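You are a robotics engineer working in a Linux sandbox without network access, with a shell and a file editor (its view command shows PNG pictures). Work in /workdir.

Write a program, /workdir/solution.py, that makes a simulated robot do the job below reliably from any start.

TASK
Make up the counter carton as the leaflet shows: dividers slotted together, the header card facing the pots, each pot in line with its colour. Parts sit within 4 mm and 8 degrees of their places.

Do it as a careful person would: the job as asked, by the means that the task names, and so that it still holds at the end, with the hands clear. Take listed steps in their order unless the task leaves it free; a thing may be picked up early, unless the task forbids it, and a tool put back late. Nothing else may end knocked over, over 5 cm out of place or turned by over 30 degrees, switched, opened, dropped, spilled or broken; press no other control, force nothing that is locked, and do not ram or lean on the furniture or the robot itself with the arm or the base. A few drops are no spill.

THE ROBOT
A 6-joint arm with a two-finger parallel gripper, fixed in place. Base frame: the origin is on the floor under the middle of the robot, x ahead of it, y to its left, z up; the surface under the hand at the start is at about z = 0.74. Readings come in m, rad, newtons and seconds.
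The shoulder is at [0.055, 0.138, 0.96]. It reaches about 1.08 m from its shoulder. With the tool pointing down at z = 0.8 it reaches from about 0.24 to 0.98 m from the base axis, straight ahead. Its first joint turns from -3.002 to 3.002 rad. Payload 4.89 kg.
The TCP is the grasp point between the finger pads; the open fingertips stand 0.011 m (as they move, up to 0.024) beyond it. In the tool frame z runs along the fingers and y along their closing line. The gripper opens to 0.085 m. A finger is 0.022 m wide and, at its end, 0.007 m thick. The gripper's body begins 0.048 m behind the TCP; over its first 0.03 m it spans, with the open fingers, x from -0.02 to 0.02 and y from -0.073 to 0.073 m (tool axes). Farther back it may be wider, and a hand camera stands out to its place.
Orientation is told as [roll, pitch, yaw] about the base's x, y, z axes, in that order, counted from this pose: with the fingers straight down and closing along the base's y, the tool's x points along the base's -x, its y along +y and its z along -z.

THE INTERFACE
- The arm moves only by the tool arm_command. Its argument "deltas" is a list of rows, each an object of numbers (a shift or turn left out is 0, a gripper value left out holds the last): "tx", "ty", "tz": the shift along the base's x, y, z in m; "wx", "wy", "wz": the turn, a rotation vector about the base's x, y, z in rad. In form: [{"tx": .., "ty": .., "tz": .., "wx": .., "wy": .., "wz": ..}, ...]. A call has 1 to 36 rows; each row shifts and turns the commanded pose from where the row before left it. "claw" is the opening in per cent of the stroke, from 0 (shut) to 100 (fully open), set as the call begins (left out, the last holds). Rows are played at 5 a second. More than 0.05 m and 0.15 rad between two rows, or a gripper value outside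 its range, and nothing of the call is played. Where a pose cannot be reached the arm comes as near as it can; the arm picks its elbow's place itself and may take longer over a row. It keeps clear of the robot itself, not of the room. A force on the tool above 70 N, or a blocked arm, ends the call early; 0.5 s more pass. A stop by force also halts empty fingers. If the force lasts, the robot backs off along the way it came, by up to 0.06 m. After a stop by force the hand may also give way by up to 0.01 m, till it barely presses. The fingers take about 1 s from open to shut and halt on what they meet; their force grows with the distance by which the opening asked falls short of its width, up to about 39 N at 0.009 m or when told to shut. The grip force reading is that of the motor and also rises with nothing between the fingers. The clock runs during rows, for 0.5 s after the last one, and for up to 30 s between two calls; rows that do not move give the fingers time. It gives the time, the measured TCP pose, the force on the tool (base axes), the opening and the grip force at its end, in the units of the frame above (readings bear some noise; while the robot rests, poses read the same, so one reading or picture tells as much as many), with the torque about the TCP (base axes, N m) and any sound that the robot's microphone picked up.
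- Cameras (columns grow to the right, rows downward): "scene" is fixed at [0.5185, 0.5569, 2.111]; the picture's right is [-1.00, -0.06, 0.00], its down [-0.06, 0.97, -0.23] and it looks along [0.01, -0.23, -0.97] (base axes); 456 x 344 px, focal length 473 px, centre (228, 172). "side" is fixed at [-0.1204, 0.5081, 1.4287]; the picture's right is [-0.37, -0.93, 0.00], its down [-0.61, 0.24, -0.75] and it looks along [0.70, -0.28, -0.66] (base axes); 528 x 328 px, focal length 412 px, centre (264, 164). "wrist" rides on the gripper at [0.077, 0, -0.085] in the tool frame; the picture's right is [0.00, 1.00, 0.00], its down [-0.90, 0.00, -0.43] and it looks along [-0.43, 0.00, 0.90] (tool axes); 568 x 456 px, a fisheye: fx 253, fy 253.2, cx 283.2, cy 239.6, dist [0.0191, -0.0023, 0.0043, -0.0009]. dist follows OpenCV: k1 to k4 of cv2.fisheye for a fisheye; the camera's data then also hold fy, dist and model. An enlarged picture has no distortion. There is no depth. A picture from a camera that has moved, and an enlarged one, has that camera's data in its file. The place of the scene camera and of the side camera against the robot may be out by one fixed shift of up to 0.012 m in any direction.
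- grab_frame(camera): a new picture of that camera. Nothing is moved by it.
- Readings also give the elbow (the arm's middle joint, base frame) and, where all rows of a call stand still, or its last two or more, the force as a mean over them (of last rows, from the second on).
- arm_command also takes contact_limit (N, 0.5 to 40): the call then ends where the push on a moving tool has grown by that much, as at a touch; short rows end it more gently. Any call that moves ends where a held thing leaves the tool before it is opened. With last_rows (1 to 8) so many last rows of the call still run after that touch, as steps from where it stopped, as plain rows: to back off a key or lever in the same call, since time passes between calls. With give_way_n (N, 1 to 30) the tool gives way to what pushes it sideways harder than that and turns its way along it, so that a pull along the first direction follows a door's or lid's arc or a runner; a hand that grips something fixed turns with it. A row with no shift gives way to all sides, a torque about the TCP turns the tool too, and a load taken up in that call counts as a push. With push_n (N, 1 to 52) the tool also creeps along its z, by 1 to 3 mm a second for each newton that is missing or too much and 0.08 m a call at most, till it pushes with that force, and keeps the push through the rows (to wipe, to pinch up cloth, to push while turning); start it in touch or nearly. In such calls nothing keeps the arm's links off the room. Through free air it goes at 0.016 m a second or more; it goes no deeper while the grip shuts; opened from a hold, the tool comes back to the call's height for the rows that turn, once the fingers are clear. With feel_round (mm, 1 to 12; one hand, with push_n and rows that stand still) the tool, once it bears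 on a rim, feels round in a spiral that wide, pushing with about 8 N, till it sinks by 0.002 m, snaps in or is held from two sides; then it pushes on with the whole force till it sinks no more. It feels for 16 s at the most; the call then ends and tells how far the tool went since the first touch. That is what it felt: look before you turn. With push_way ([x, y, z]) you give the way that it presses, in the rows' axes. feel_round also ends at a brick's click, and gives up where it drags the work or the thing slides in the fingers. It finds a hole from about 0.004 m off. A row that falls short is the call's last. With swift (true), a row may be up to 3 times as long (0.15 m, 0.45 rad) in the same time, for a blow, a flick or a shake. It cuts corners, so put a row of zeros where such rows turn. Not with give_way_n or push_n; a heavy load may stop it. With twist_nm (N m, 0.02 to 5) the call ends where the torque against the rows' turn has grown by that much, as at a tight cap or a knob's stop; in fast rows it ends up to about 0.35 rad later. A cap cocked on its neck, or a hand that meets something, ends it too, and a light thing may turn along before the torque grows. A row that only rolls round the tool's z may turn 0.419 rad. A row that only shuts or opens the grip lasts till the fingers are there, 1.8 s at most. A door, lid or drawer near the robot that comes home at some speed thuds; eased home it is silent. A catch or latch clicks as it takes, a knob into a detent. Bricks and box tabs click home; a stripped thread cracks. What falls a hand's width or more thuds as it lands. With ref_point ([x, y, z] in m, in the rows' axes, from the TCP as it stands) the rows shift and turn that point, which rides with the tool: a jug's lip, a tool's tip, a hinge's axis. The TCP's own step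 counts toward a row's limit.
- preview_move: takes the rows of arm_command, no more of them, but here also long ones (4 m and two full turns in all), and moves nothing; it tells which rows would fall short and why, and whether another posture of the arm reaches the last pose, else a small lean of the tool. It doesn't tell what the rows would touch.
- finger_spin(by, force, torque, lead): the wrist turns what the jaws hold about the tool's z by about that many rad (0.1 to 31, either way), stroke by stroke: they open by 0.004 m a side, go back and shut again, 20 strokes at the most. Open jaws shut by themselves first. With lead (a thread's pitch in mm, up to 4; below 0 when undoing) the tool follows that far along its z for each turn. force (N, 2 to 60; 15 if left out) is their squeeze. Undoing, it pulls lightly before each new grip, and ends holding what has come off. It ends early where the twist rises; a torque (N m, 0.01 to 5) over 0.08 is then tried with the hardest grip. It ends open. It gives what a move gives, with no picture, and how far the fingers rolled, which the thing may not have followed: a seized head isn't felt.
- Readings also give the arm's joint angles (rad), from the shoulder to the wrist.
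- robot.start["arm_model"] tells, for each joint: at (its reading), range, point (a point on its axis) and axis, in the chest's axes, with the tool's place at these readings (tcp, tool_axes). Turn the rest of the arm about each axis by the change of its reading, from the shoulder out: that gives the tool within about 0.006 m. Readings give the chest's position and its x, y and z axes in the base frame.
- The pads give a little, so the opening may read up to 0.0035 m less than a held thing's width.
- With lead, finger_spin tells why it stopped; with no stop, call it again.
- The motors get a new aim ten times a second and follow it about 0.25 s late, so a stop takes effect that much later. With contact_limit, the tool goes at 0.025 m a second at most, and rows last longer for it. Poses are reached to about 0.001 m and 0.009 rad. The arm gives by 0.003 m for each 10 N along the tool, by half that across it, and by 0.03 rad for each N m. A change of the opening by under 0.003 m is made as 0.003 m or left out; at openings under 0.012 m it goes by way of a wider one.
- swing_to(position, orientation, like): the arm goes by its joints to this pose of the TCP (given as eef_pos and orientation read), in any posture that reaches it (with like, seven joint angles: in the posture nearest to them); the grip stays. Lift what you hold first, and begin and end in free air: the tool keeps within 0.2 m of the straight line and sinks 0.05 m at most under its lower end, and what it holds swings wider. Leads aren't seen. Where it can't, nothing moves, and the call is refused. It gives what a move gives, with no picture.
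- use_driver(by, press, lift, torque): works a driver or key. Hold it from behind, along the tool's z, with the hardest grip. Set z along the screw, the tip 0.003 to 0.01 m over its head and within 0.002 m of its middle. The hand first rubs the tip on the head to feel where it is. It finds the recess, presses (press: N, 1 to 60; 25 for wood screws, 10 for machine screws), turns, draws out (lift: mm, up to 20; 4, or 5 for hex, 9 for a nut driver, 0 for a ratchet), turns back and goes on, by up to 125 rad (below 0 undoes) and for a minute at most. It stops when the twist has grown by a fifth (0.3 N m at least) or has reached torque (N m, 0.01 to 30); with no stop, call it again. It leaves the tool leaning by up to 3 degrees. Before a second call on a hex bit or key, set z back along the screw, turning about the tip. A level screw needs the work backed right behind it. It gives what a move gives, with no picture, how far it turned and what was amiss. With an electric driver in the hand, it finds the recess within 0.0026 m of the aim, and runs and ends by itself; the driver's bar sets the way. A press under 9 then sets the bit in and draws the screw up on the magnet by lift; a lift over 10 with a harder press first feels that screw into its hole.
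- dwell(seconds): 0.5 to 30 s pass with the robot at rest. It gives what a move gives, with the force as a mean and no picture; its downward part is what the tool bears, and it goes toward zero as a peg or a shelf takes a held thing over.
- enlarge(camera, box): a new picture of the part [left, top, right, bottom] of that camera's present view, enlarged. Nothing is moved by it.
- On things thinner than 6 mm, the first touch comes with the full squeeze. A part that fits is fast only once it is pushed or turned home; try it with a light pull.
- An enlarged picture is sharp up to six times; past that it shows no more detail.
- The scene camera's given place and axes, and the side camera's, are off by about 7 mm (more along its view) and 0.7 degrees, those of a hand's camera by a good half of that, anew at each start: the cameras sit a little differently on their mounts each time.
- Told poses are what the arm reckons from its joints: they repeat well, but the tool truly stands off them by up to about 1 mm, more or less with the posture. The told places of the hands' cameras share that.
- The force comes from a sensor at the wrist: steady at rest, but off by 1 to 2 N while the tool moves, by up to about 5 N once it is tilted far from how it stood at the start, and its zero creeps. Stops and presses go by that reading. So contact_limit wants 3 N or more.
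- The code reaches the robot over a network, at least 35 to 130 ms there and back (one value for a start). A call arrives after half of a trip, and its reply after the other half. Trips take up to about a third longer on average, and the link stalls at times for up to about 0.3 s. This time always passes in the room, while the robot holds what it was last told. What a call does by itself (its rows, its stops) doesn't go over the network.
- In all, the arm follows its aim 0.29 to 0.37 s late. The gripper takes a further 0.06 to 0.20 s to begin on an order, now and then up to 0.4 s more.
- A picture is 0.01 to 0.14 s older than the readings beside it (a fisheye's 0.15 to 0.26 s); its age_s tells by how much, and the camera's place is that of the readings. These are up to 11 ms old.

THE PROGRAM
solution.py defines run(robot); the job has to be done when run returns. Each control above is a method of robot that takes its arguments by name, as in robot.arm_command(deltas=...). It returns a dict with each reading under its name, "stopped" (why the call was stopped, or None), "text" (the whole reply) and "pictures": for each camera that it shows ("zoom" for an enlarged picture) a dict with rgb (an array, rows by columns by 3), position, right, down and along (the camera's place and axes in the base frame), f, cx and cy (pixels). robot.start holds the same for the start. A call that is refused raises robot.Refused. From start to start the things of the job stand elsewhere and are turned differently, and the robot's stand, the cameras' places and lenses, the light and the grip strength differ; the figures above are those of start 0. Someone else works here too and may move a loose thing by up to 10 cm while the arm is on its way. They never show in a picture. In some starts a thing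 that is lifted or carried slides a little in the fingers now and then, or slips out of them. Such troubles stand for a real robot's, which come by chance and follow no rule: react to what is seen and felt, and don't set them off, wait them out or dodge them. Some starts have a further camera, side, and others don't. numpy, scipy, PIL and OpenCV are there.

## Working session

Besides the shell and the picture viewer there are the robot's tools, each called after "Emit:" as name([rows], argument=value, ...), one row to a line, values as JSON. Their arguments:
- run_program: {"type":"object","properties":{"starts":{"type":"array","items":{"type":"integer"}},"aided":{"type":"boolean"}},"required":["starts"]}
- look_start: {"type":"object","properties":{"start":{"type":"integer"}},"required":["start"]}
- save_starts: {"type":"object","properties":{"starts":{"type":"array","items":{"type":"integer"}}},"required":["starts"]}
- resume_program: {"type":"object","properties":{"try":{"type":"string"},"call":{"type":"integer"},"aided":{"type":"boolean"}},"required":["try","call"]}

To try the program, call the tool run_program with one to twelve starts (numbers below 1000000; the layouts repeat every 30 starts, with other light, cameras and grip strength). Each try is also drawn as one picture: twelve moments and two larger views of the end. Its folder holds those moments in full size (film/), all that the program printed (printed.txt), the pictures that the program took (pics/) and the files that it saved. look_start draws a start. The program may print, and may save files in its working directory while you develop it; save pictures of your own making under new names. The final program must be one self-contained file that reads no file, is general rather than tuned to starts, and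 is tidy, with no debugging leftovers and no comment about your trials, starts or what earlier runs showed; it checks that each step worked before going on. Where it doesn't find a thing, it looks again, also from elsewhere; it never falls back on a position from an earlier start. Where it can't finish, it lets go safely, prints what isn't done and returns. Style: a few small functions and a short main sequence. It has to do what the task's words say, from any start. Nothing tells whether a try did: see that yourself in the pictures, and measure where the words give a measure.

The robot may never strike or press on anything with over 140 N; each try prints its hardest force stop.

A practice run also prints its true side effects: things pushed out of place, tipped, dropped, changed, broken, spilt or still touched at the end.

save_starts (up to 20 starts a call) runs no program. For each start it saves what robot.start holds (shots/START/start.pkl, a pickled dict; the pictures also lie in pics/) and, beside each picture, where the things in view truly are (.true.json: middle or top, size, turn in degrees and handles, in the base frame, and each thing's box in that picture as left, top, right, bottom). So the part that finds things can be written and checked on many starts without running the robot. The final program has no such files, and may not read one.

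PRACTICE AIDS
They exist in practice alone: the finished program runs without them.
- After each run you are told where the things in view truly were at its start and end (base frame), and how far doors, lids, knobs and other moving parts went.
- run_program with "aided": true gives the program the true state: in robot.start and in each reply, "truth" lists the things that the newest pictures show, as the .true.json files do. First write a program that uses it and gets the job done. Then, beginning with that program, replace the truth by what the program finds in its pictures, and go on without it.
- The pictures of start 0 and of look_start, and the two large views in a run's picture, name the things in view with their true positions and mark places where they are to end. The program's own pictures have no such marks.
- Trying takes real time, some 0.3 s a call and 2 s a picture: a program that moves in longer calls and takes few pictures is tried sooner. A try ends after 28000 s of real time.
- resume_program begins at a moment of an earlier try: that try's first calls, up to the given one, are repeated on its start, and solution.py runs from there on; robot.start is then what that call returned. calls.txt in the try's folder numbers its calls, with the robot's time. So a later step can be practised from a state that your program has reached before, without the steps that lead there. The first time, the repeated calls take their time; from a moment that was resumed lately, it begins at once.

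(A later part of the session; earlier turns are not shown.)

Emit:
run_program(starts=[0], aided=true)

```text
start 0: the program ran to its end; ended at 9 s after 10 calls; force stops 0; side effects: none; picture: runs/004_start0/film.png
truly, at the start (base frame, m): long divider middle [0.428, 0.407, 0.768], turned -135.0 degrees; short divider middle [0.463, 0.371, 0.768], turned -135.0 degrees; long divider middle [0.357, 0.477, 0.768], turned -135.0 degrees; short divider middle [0.392, 0.442, 0.768], turned -135.0 degrees; red bolt pot middle [0.472, 0.13, 0.779], turned -66.0 degrees; red bolt pot middle [0.903, 0.108, 0.779], turned 21.0 degrees; red bolt pot middle [0.667, 0.142, 0.779], turned 16.0 degrees; blue nut pot middle [0.645, -0.04, 0.779], turned 98.0 degrees; blue nut pot middle [0.728, 0.11, 0.779], turned -14.0 degrees; blue nut pot middle [0.706, 0.03, 0.779], turned -25.0 degrees; yellow washer pot middle [0.746, 0.202, 0.779], turned -33.0 degrees; yellow washer pot middle [0.823, 0.066, 0.779], turned 140.0 degrees; yellow washer pot middle [0.546, 0.099, 0.779], turned -99.0 degrees; header card middle [0.32, 0.515, 0.811], turned 45.0 degrees; carton kit board middle [0.555, 0.251, 0.754], turned -45.0 degrees; counter carton middle [0.589, 0.285, 0.774], turned -45.0 degrees
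truly, at the end (base frame, m): long divider middle [0.428, 0.407, 0.768], turned -135.0 degrees; short divider middle [0.463, 0.371, 0.768], turned -135.0 degrees; long divider middle [0.357, 0.477, 0.768], turned -135.0 degrees; short divider middle [0.392, 0.442, 0.768], turned -135.0 degrees; red bolt pot middle [0.472, 0.13, 0.779], turned -66.0 degrees; red bolt pot middle [0.903, 0.108, 0.779], turned 21.0 degrees; red bolt pot middle [0.667, 0.142, 0.779], turned 16.0 degrees; blue nut pot middle [0.645, -0.04, 0.779], turned 98.0 degrees; blue nut pot middle [0.728, 0.11, 0.779], turned -14.0 degrees; blue nut pot middle [0.706, 0.03, 0.779], turned -25.0 degrees; yellow washer pot middle [0.746, 0.202, 0.779], turned -33.0 degrees; yellow washer pot middle [0.823, 0.066, 0.779], turned 140.0 degrees; yellow washer pot middle [0.546, 0.099, 0.779], turned -99.0 degrees; header card middle [0.32, 0.515, 0.811], turned 45.0 degrees; counter carton middle [0.589, 0.285, 0.774], turned -45.0 degrees; carton kit board middle [0.555, 0.251, 0.754], turned -45.0 degrees
ool's z of", 'chest position', 'chest axes', 'truth', 'pictures']
taken ['stopped', 'text', 'taken', 'truth', 'pictures']
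1.32 times; it has an f, cx and cy of its own {'zoom': {'position': array([0.5516, 0.2474, 1.043 ]), 'right': array([-0.7071,  0.7071,  0.0029]), 'down': array([0.4444, 0.4413, 0.7796]), 'along': array([ 0.55  ,  0.5525, -0.6263]), 'f': 334.9, 'cx': 292.0, 'cy': 418.3, 'age_s': 0.191, 'rgb': (568, 568, 3)}}
clock: 5.0
eef_pos: [0.6042, 0.3004, 0.8801]
orientation: [-0.002, -0.003, 0.785]
wrist_force: [0.4, -0.5, 0.7]
mean force: [0.16, -0.37, 0.11]
wrist_torque: [0.07, 0.06, 0.01]
finger_gap: 0.0852
grip_force: 0.3
joint angles: [0.288, 0.445, 0.0, 1.726, 2.176, 1.571, -0.497]
elbow: [0.2341, 0.0591, 1.3442]
joints allow a turn about the tool's z of: [3.491, -2.443]
chest position: [0.0001, 0.0001, 0.9601]
chest axes: [[1.0, 0.0, 0.0], [0.0, 1.0, 0.0], [0.0, 0.0, 1.0]] [] ['stopped', 'text', 'clock', 'eef_pos', 'orientation', 'wrist_force', 'mean force', 'wrist_torque', 'finger_gap', 'grip_force', 'joint angles', 'elbow', "joints allow a turn about the tool's z of", 'chest position', 'chest axes', 'truth', 'pictures']
1.52 times; it has an f, cx and cy of its own {'zoom': {'position': array([0.5506, 0.2468, 0.964 ]), 'right': array([-0.7076,  0.7066, -0.0021]), 'down': array([0.6363, 0.6386, 0.4327]), 'along': array([ 0.307 ,  0.3048, -0.9016]), 'f': 384.3, 'cx': 279.0, 'cy': 441.0, 'age_s': 0.214, 'rgb': (568, 568, 3)}}
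clock: 8.9
eef_pos: [0.5211, 0.3144, 0.8595]
orientation: [-0.002, 0.002, 2.358]
wrist_force: [0.7, 0.1, 0.4]
mean force: [0.41, 0.22, -0.01]
wrist_torque: [-0.01, 0.09, 0.01]
finger_gap: 0.0852
grip_force: 0.1
joint angles: [0.356, 0.351, 0.0, 1.939, 2.292, 1.571, -2.002]
elbow: [0.1941, 0.057, 1.3591]
joints allow a turn about the tool's z of: [5.061, -1.047]
chest position: [0.0001, 0.0001, 0.9601]
chest axes: [[1.0, 0.0, 0.0], [0.0, 1.0, 0.0], [0.0, 0.0, 1.0]] [] ['stopped', 'text', 'clock', 'eef_pos', 'orientation', 'wrist_force', 'mean force', 'wrist_torque', 'finger_gap', 'grip_force', 'joint angles', 'elbow', "joints allow a turn about the tool's z of", 'chest position', 'chest axes', 'truth', 'pictures']
1.33 times; it has an f, cx and cy of its own {'zoom': {'position': array([0.5747, 0.2608, 0.9437]), 'right': array([-0.705 , -0.7092, -0.0018]), 'down': array([-0.641 ,  0.6361,  0.4295]), 'along': array([-0.3034,  0.3039, -0.9031]), 'f': 336.3, 'cx': 278.9, 'cy': 518.5, 'age_s': 0.186, 'rgb': (568, 568, 3)}}
```

```bash
cd /workdir/runs/004_start0; ls . pics film; cat calls.txt; head -c 6000 printed.txt | tail -c 3300
```

```text
.:
calls.txt
film
film.png
pics
printed.txt
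solution.py

film:
00_0s.png
01_0s.png
02_0s.png
03_5s.png
04_5s.png
05_5s.png
06_5s.png
07_5s.png
08_5s.png
09_9s.png
10_9s.png
11_9s.png

pics:
000_scene.json
000_scene.png
000_side.json
000_side.png
000_wrist.json
000_wrist.png
001_zoom.json
001_zoom.png
003_wrist.json
003_wrist.png
004_zoom.json
004_zoom.png
007_wrist.json
007_wrist.png
008_zoom.json
008_zoom.png
010_wrist.json
010_wrist.png
011_zoom.json
011_zoom.png
1 0.1 s enlarge
2 2.7 s arm_command
3 2.8 s grab_frame
4 3.0 s enlarge
5 5.0 s arm_command
6 5.2 s grab_frame
7 5.3 s enlarge
8 8.9 s arm_command
9 9.1 s grab_frame
10 9.2 s enlarge
,  0.2436, -0.7538]), 'along': array([ 0.7001, -0.2794, -0.6571]), 'f': 613.6, 'cx': 393.6, 'cy': 229.6, 'age_s': 0.123, 'rgb': (328, 528, 3)}}
clock: 2.7
eef_pos: [0.6255, 0.3218, 0.9998]
orientation: [0.003, -0.449, 0.784]
wrist_force: [-0.7, -0.5, 0.8]
mean force: [-0.25, 0.03, 0.49]
wrist_torque: [0.04, -0.08, -0.03]
finger_gap: 0.0852
grip_force: 0.1
joint angles: [0.22, 0.237, 0.0, 1.848, 2.47, 1.335, -0.518]
elbow: [0.156, 0.029, 1.373]
joints allow a turn about the tool's z of: [3.491, -2.443]
chest position: [0.0001, 0.0001, 0.9601]
chest axes: [[1.0, 0.0, 0.0], [0.0, 1.0, 0.0], [0.0, 0.0, 1.0]] [] ['stopped', 'text', 'clock', 'eef_pos', 'orientation', 'wrist_force', 'mean force', 'wrist_torque', 'finger_gap', 'grip_force', 'joint angles', 'elbow', "joints allow a turn about the tool's z of", 'chest position', 'chest axes', 'truth', 'pictures']
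taken ['stopped', 'text', 'taken', 'truth', 'pictures']
1.32 times; it has an f, cx and cy of its own {'zoom': {'position': array([0.5516, 0.2474, 1.043 ]), 'right': array([-0.7071,  0.7071,  0.0029]), 'down': array([0.4444, 0.4413, 0.7796]), 'along': array([ 0.55  ,  0.5525, -0.6263]), 'f': 334.9, 'cx': 292.0, 'cy': 418.3, 'age_s': 0.191, 'rgb': (568, 568, 3)}}
clock: 5.0
eef_pos: [0.6042, 0.3004, 0.8801]
orientation: [-0.002, -0.003, 0.785]
wrist_force: [0.4, -0.5, 0.7]
mean force: [0.16, -0.37, 0.11]
wrist_torque: [0.07, 0.06, 0.01]
finger_gap: 0.0852
grip_force: 0.3
joint angles: [0.288, 0.445, 0.0, 1.726, 2.176, 1.571, -0.497]
elbow: [0.2341, 0.0591, 1.3442]
joints allow a turn about the tool's z of: [3.491, -2.443]
chest position: [0.0001, 0.0001, 0.9601]
chest axes: [[1.0, 0.0, 0.0], [0.0, 1.0, 0.0], [0.0, 0.0, 1.0]] [] ['stopped', 'text', 'clock', 'eef_pos', 'orientation', 'wrist_force', 'mean force', 'wrist_torque', 'finger_gap', 'grip_force', 'joint angles', 'elbow', "joints allow a turn about the tool's z of", 'chest position', 'chest axes', 'truth', 'pictures']
1.52 times; it has an f, cx and cy of its own {'zoom': {'position': array([0.5506, 0.2468, 0.964 ]), 'right': array([-0.7076,  0.7066, -0.0021]), 'down': array([0.6363, 0.6386, 0.4327]), 'along': array([ 0.307 ,  0.3048, -0.9016]), 'f': 384.3, 'cx': 279.0, 'cy': 441.0, 'age_s': 0.214, 'rgb': (568, 568, 3)}}
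clock: 8.9
eef_pos: [0.5211, 0.3144, 0.8595]
orientation: [-0.002, 0.002, 2.358]
wrist_force: [0.7, 0.1, 0.4]
mean force: [0.41, 0.22, -0.01]
wrist_torque: [-0.01, 0.09, 0.01]
finger_gap: 0.0852
grip_force: 0.1
joint angles: [0.356, 0.351, 0.0, 1.939, 2.292, 1.571, -2.002]
elbow: [0.1941, 0.057, 1.3591]
joints allow a turn about the tool's z of: [5.061, -1.047]
chest position: [0.0001, 0.0001, 0.9601]
chest axes: [[1.0, 0.0, 0.0], [0.0, 1.0, 0.0], [0.0, 0.0, 1.0]] [] ['stopped', 'text', 'clock', 'eef_pos', 'orientation', 'wrist_force', 'mean force', 'wrist_torque', 'finger_gap', 'grip_force', 'joint angles', 'elbow', "joints allow a turn about the tool's z of", 'chest position', 'chest axes', 'truth', 'pictures']
1.33 times; it has an f, cx and cy of its own {'zoom': {'position': array([0.5747, 0.2608, 0.9437]), 'right': array([-0.705 , -0.7092, -0.0018]), 'down': array([-0.641 ,  0.6361,  0.4295]), 'along': array([-0.3034,  0.3039, -0.9031]), 'f': 336.3, 'cx': 278.9, 'cy': 518.5, 'age_s': 0.186, 'rgb': (568, 568, 3)}}
```

View /workdir/runs/004_start0/film.png

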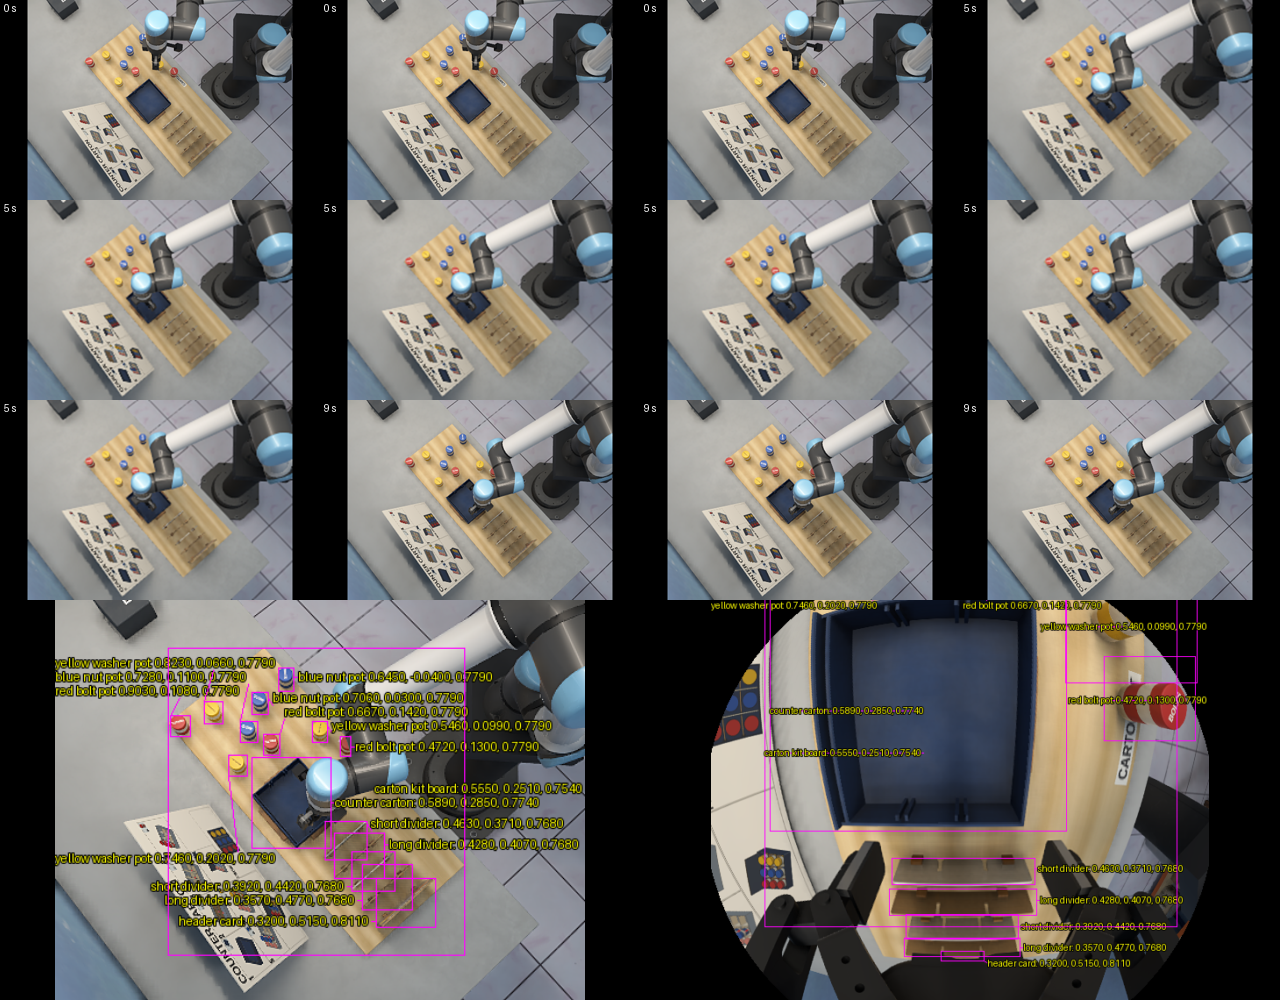

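```bash
cd /workdir; cat > dev/mont.py <<'E'
import sys,cv2,numpy as np
# mont.py out cols scale files...
out,cols,sc=sys.argv[1],int(sys.argv[2]),float(sys.argv[3])
ims=[cv2.imread(f) for f in sys.argv[4:]]
ims=[cv2.resize(i,None,fx=sc,fy=sc,interpolation=cv2.INTER_CUBIC if sc>1 else cv2.INTER_AREA) for i in ims]
H=max(i.shape[0] for i in ims);W=max(i.shape[1] for i in ims)
rows=(len(ims)+cols-1)//cols
M=np.zeros((rows*H,cols*W,3),np.uint8)
for k,i in enumerate(ims):
    cv2.putText(i,sys.argv[4+k].split('/')[-1][:-4],(2,12),0,0.4,(0,255,0),1)
    M[k//cols*H:k//cols*H+i.shape[0],k%cols*W:k%cols*W+i.shape[1]]=i
cv2.imwrite(out,M)
E
P=runs/004_start0/pics; python3 dev/mont.py pics/a.png 3 1.15 $P/003_wrist.png $P/007_wrist.png $P/010_wrist.png $P/004_zoom.png $P/008_zoom.png $P/011_zoom.png
```

```text
(no output)
```

View /workdir/pics/a.png

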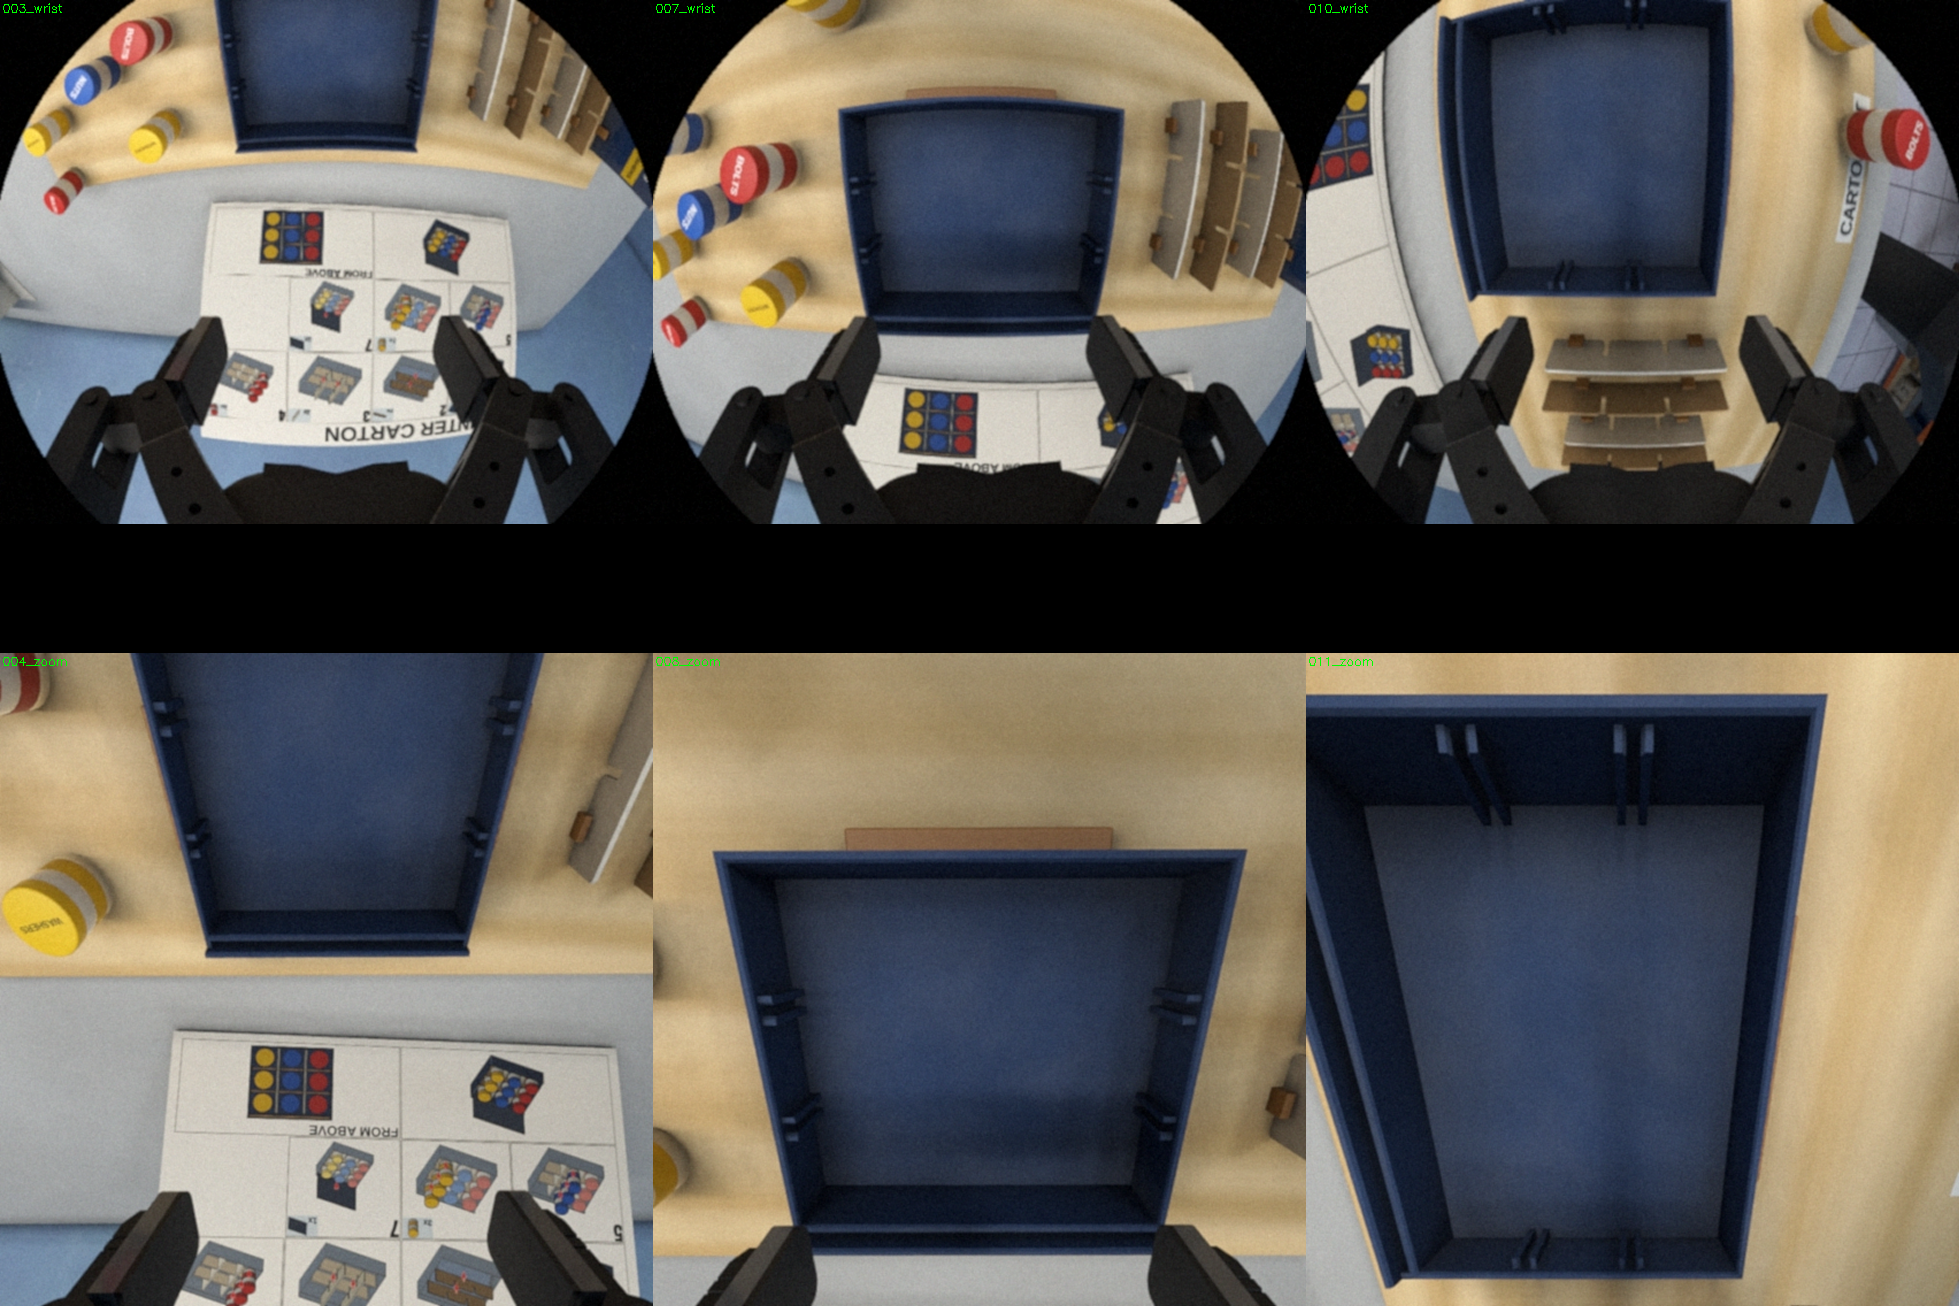

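```bash
cd /workdir; cat > dev/lib0.py <<'E'
import numpy as np, pickle, cv2
from scipy.spatial.transform import Rotation as Rot
R0=np.diag([-1.,1,-1]); Z=np.array([0,0,1.]); U=np.array([1,-1,0])/2**.5; V=np.array([1,1,0])/2**.5
def project(pic,P):
    P=np.atleast_2d(P)-pic['position']
    c=np.stack([P@pic['right'],P@pic['down'],P@pic['along']],-1)
    if pic.get('model')=='fisheye':
        r=np.hypot(c[...,0],c[...,1])+1e-12; t=np.arctan2(r,c[...,2]); k=pic['dist']
        td=t*(1+k[0]*t**2+k[1]*t**4+k[2]*t**6+k[3]*t**8)
        return np.stack([pic['cx']+pic['f']*td*c[...,0]/r,pic['cy']+pic['fy']*td*c[...,1]/r],-1)
    return np.stack([pic['cx']+pic['f']*c[...,0]/c[...,2],pic['cy']+pic['f']*c[...,1]/c[...,2]],-1)
def ypr(yaw,pitch=0,roll=0): return Rot.from_euler('xyz',[roll,pitch,yaw],degrees=True)
class Arm:
    def __init__(s,robot): s.robot=robot; s.r=robot.start; s.log=[]; s.w=dict(f=253.,fy=253.2,cx=283.2,cy=239.6,dist=[0.0191,-0.0023,0.0043,-0.0009],model='fisheye'); s.w.update(robot.start['pictures'].get('wrist',{})); s.truth=robot.start.get('truth')
    def pose(s): return np.array(s.r['eef_pos']), Rot.from_euler('xyz',s.r['orientation'])
    def move(s,p,R=None,step=0.045,settle=2,**kw):
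        p0,r0=s.pose(); d=np.array(p)-p0; w=((R if R is not None else r0)*r0.inv()).as_rotvec()
        n=int(max(np.linalg.norm(d)/step,np.linalg.norm(w)/0.14))+1
        rows=[dict(tx=d[0]/n,ty=d[1]/n,tz=d[2]/n,wx=w[0]/n,wy=w[1]/n,wz=w[2]/n)]*n+[{}]*settle
        for i in range(0,len(rows),36):
            s.r=s.robot.arm_command(deltas=rows[i:i+36],**kw)
            if s.r['stopped']: break
        s.show('move')
        return s.r
    def show(s,t):
        r=s.r; print(t,r['clock'],r['eef_pos'],r['orientation'],'F',r['wrist_force'],r.get('mean force'),'T',r['wrist_torque'],'gap',r['finger_gap'],r['grip_force'],r['stopped'],{k:v for k,v in r.items() if 'sound' in k or 'heard' in k})
    def grip(s,gap,n=1):
        s.r=s.robot.arm_command(deltas=[{}]*n,claw=float(np.clip(gap/0.085*100,0,100))); s.show('grip'); return s.r
    def cam(s):
        p,R=s.pose(); M=R.as_matrix()@R0; c=dict(s.w)
        c.update(position=p+M@[.077,0,-.085],right=M@[0,1,0],down=M@[-.903,0,-.429],along=M@[-.429,0,.903]); return c
    def keep(s,r,k,tag):
        pic=r['pictures'][k]; s.truth=r.get('truth') or s.truth
        s.log.append(dict(tag=tag,pic=pic,pos=s.r['eef_pos'],ori=s.r['orientation'],gap=s.r['finger_gap'],truth=r.get('truth'),q=s.r['joint angles'])); return pic
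    def grab(s,cam='wrist',tag=''): return s.keep(s.robot.grab_frame(camera=cam),cam,tag)
    def zoom(s,P,rad,tag='',cam='wrist'):
        c=s.cam() if cam=='wrist' else s.robot.start['pictures'][cam]
        uv=project(c,P)[0]; h=rad/np.linalg.norm(P-c['position'])*c['f']; H,W=c['rgb'].shape[:2] if 'rgb' in c else (456,568)
        box=[int(max(0,uv[0]-h)),int(max(0,uv[1]-h)),int(min(W,uv[0]+h)),int(min(H,uv[1]+h))]
        try: r=s.robot.enlarge(camera=cam,box=box)
        except s.robot.Refused as e: print('refused',e); return
        print('zoom',tag,box,r['text']); return s.keep(r,'zoom',tag)
    def view(s,P,R,dist,off=-12):
        M=R.as_matrix()@R0; a=np.radians(25.4+off); d=M@[-np.sin(a),0,np.cos(a)]
        return s.move(P-dist*d-M@[.077,0,-.085],R)
    def save(s,n='log.pkl'): pickle.dump(s.log,open(n,'wb'))
E
cat > dev/e1.py <<'E'
def run(robot):
    a=Arm(robot)
    B=np.array([.555,.251,0.749]); P=lambda u,v,z:B+(u*U+v*V+z*Z)/1000
    a.move(P(0,190,300),ypr(45,-30)); a.grab()
    a.zoom(P(0,330,80),0.17,'leaf')
    for u in (-80,80):
        for v,z in ((290,40),(380,110)): a.zoom(P(u,v,z),0.085,'leaf')
    a.move(P(0,100,250),ypr(45,0))
    a.view(P(80,45,45),ypr(-45,0),0.15,-20); a.grab()
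    a.zoom(P(78,22,45),0.02,'rib');a.zoom(P(78,68,45),0.02,'rib');a.zoom(P(78,115,45),0.02,'pocket')
    a.view(P(80,118,45),ypr(-45,0),0.15,-20); a.grab()
    a.zoom(P(78,118,45),0.02,'pocket')
    a.view(P(80,68,30),ypr(-45,-30),0.20,-10); a.grab()
    a.zoom(P(78,68,30),0.03,'rib');a.zoom(P(78,118,45),0.025,'pocket')
    a.move(P(0,20,200),ypr(45,0))
    a.view(P(-150,20,20),ypr(135,-25),0.21,-10); a.grab()
    a.zoom(P(-175,20,20),0.085,'div');a.zoom(P(-175,55,20),0.04,'div')
    a.move(P(-150,20,220),ypr(135,-25))
    a.view(P(-353,20,70),ypr(135,-35),0.25,-5); a.grab()
    a.zoom(P(-353,20,60),0.1,'hdr');a.zoom(P(-353,70,20),0.04,'hdr')
    a.move(P(-250,20,220),ypr(90,0))
    a.view(P(-200,20,20),ypr(45,-20),0.26,-5); a.grab()
    a.zoom(P(-200,-30,20),0.05,'rack')
    a.move(P(-250,20,220),ypr(45,0))
    a.view(P(-353,-30,60),ypr(45,-25),0.25,-5); a.grab()
    a.zoom(P(-353,-30,60),0.08,'hdr side');a.zoom(P(-353,-30,10),0.03,'hdr side')
    a.save()
E
cat dev/lib0.py dev/e1.py > solution.py
```

```text
(no output)
```

Emit:
run_program(starts=[0], aided=true)

```text
start 0: the program ran to its end; ended at 36 s after 39 calls; force stops 0; side effects: none; picture: runs/005_start0/film.png
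truly, at the start (base frame, m): long divider middle [0.428, 0.407, 0.768], turned -135.0 degrees; short divider middle [0.463, 0.371, 0.768], turned -135.0 degrees; long divider middle [0.357, 0.477, 0.768], turned -135.0 degrees; short divider middle [0.392, 0.442, 0.768], turned -135.0 degrees; red bolt pot middle [0.472, 0.13, 0.779], turned -66.0 degrees; red bolt pot middle [0.903, 0.108, 0.779], turned 21.0 degrees; red bolt pot middle [0.667, 0.142, 0.779], turned 16.0 degrees; blue nut pot middle [0.645, -0.04, 0.779], turned 98.0 degrees; blue nut pot middle [0.728, 0.11, 0.779], turned -14.0 degrees; blue nut pot middle [0.706, 0.03, 0.779], turned -25.0 degrees; yellow washer pot middle [0.746, 0.202, 0.779], turned -33.0 degrees; yellow washer pot middle [0.823, 0.066, 0.779], turned 140.0 degrees; yellow washer pot middle [0.546, 0.099, 0.779], turned -99.0 degrees; header card middle [0.32, 0.515, 0.811], turned 45.0 degrees; carton kit board middle [0.555, 0.251, 0.754], turned -45.0 degrees; counter carton middle [0.589, 0.285, 0.774], turned -45.0 degrees
truly, at the end (base frame, m): long divider middle [0.428, 0.407, 0.768], turned -135.0 degrees; short divider middle [0.463, 0.371, 0.768], turned -135.0 degrees; long divider middle [0.357, 0.477, 0.768], turned -135.0 degrees; short divider middle [0.392, 0.442, 0.768], turned -135.0 degrees; red bolt pot middle [0.472, 0.13, 0.779], turned -66.0 degrees; red bolt pot middle [0.903, 0.108, 0.779], turned 21.0 degrees; red bolt pot middle [0.667, 0.142, 0.779], turned 16.0 degrees; blue nut pot middle [0.645, -0.04, 0.779], turned 98.0 degrees; blue nut pot middle [0.728, 0.11, 0.779], turned -14.0 degrees; blue nut pot middle [0.706, 0.03, 0.779], turned -25.0 degrees; yellow washer pot middle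 [0.746, 0.202, 0.779], turned -33.0 degrees; yellow washer pot middle [0.823, 0.066, 0.779], turned 140.0 degrees; yellow washer pot middle [0.546, 0.099, 0.779], turned -99.0 degrees; header card middle [0.32, 0.515, 0.811], turned 45.0 degrees; carton kit board middle [0.555, 0.251, 0.754], turned -45.0 degrees; counter carton middle [0.589, 0.285, 0.774], turned -45.0 degrees
 [0.1, 0.8, -0.1] [0.18, 0.28, 0.07] T [-0.11, 0.02, -0.01] gap 0.0852 0.0 None {}
zoom rib [207, 113, 274, 180] 6.98 times; it has an f, cx and cy of its own
zoom rib [287, 113, 354, 180] 7.03 times; it has an f, cx and cy of its own
zoom pocket [364, 121, 426, 183] 6.46 times; it has an f, cx and cy of its own
move 11.3 [0.7392, 0.2335, 0.8583] [-0.002, 0.0, -0.783] F [-0.1, 0.2, -0.2] [0.25, 0.3, 0.12] T [-0.04, -0.01, 0.0] gap 0.0852 0.0 None {}
zoom pocket [250, 114, 317, 181] 7.33 times; it has an f, cx and cy of its own
move 13.6 [0.6361, 0.2658, 0.8848] [0.0, -0.517, -0.784] F [0.7, -0.9, -0.8] [0.15, -0.98, -0.47] T [0.07, 0.07, -0.06] gap 0.0852 0.0 None {}
zoom rib [245, 155, 321, 231] 7.12 times; it has an f, cx and cy of its own
zoom pocket [316, 176, 381, 241] 7.89 times; it has an f, cx and cy of its own
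move 17.7 [0.5685, 0.2644, 0.9496] [0.0, -0.002, 0.786] F [0.7, 0.0, -0.2] [0.44, 0.13, -0.31] T [0.02, 0.1, 0.0] gap 0.0852 0.0 None {}
move 21.3 [0.4848, 0.3505, 0.8844] [0.002, -0.434, 2.353] F [0.5, 0.2, 0.9] [0.35, 0.29, 1.02] T [-0.1, 0.03, 0.09] gap 0.0852 0.1 None {}
zoom div [189, 121, 378, 311] 2.66 times; it has an f, cx and cy of its own
zoom div [200, 172, 289, 261] 6.03 times; it has an f, cx and cy of its own
move 23.3 [0.4629, 0.3708, 0.9693] [0.002, -0.434, 2.353] F [0.3, -0.2, 0.5] [-0.39, -0.04, 1.2] T [-0.03, 0.01, 0.06] gap 0.0852 0.0 None {}
move 25.1 [0.386, 0.4477, 0.9354] [-0.007, -0.613, 2.361] F [0.4, 0.3, 0.4] [0.13, 0.88, 0.63] T [-0.08, 0.02, 0.12] gap 0.0852 0.1 None {}
zoom hdr [184, 110, 382, 308] 2.49 times; it has an f, cx and cy of its own
zoom hdr [203, 145, 274, 215] 7.31 times; it has an f, cx and cy of its own
move 28.4 [0.3929, 0.4423, 0.9692] [0.004, -0.001, 1.573] F [0.2, 0.5, -0.3] [0.15, 0.19, -0.21] T [-0.08, 0.02, -0.01] gap 0.0852 0.0 None {}
move 30.9 [0.3797, 0.3592, 0.9129] [0.003, -0.349, 0.784] F [0.0, -0.1, 0.4] [-0.17, -0.13, 0.5] T [-0.01, 0.01, -0.01] gap 0.0852 0.1 None {}
zoom rack [227, 121, 337, 230] 4.72 times; it has an f, cx and cy of its own
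move 33.1 [0.3924, 0.4424, 0.9691] [-0.005, 0.0, 0.784] F [0.5, -0.5, 0.1] [-0.22, -0.08, 0.24] T [0.07, 0.07, -0.01] gap 0.0852 0.0 None {}
move 35.1 [0.2333, 0.4281, 0.94] [0.0, -0.435, 0.786] F [-0.1, -0.3, 0.5] [-0.55, -0.16, 0.41] T [0.01, -0.04, -0.02] gap 0.0852 0.0 None {}
zoom hdr side [202, 136, 364, 298] 3.21 times; it has an f, cx and cy of its own
zoom hdr side [257, 159, 309, 212] 8.38 times; it has an f, cx and cy of its own
```

```bash
cd /workdir; ls runs/005_start0; P=runs/005_start0/pics; F=($(ls $P/*zoom.png)); echo ${#F[@]}; python3 - <<'E'
import cv2,glob,numpy as np
F=sorted(glob.glob('/workdir/runs/005_start0/pics/*zoom.png'))[:5]
ims=[cv2.resize(cv2.imread(f),(568,568))[::-1,::-1] for f in F]+[np.zeros((568,568,3),np.uint8)]
cv2.imwrite('/workdir/pics/a.png',np.vstack([np.hstack([ims[4],ims[2],ims[0]]),np.hstack([ims[3],ims[1],ims[5]])]))
E
python3 dev/mont.py pics/b.png 3 1 ${F[@]:5:6};python3 dev/mont.py pics/c.png 3 1 ${F[@]:11:7}
```

```text
calls.txt
film
film.png
log.pkl
pics
printed.txt
solution.py
18
```

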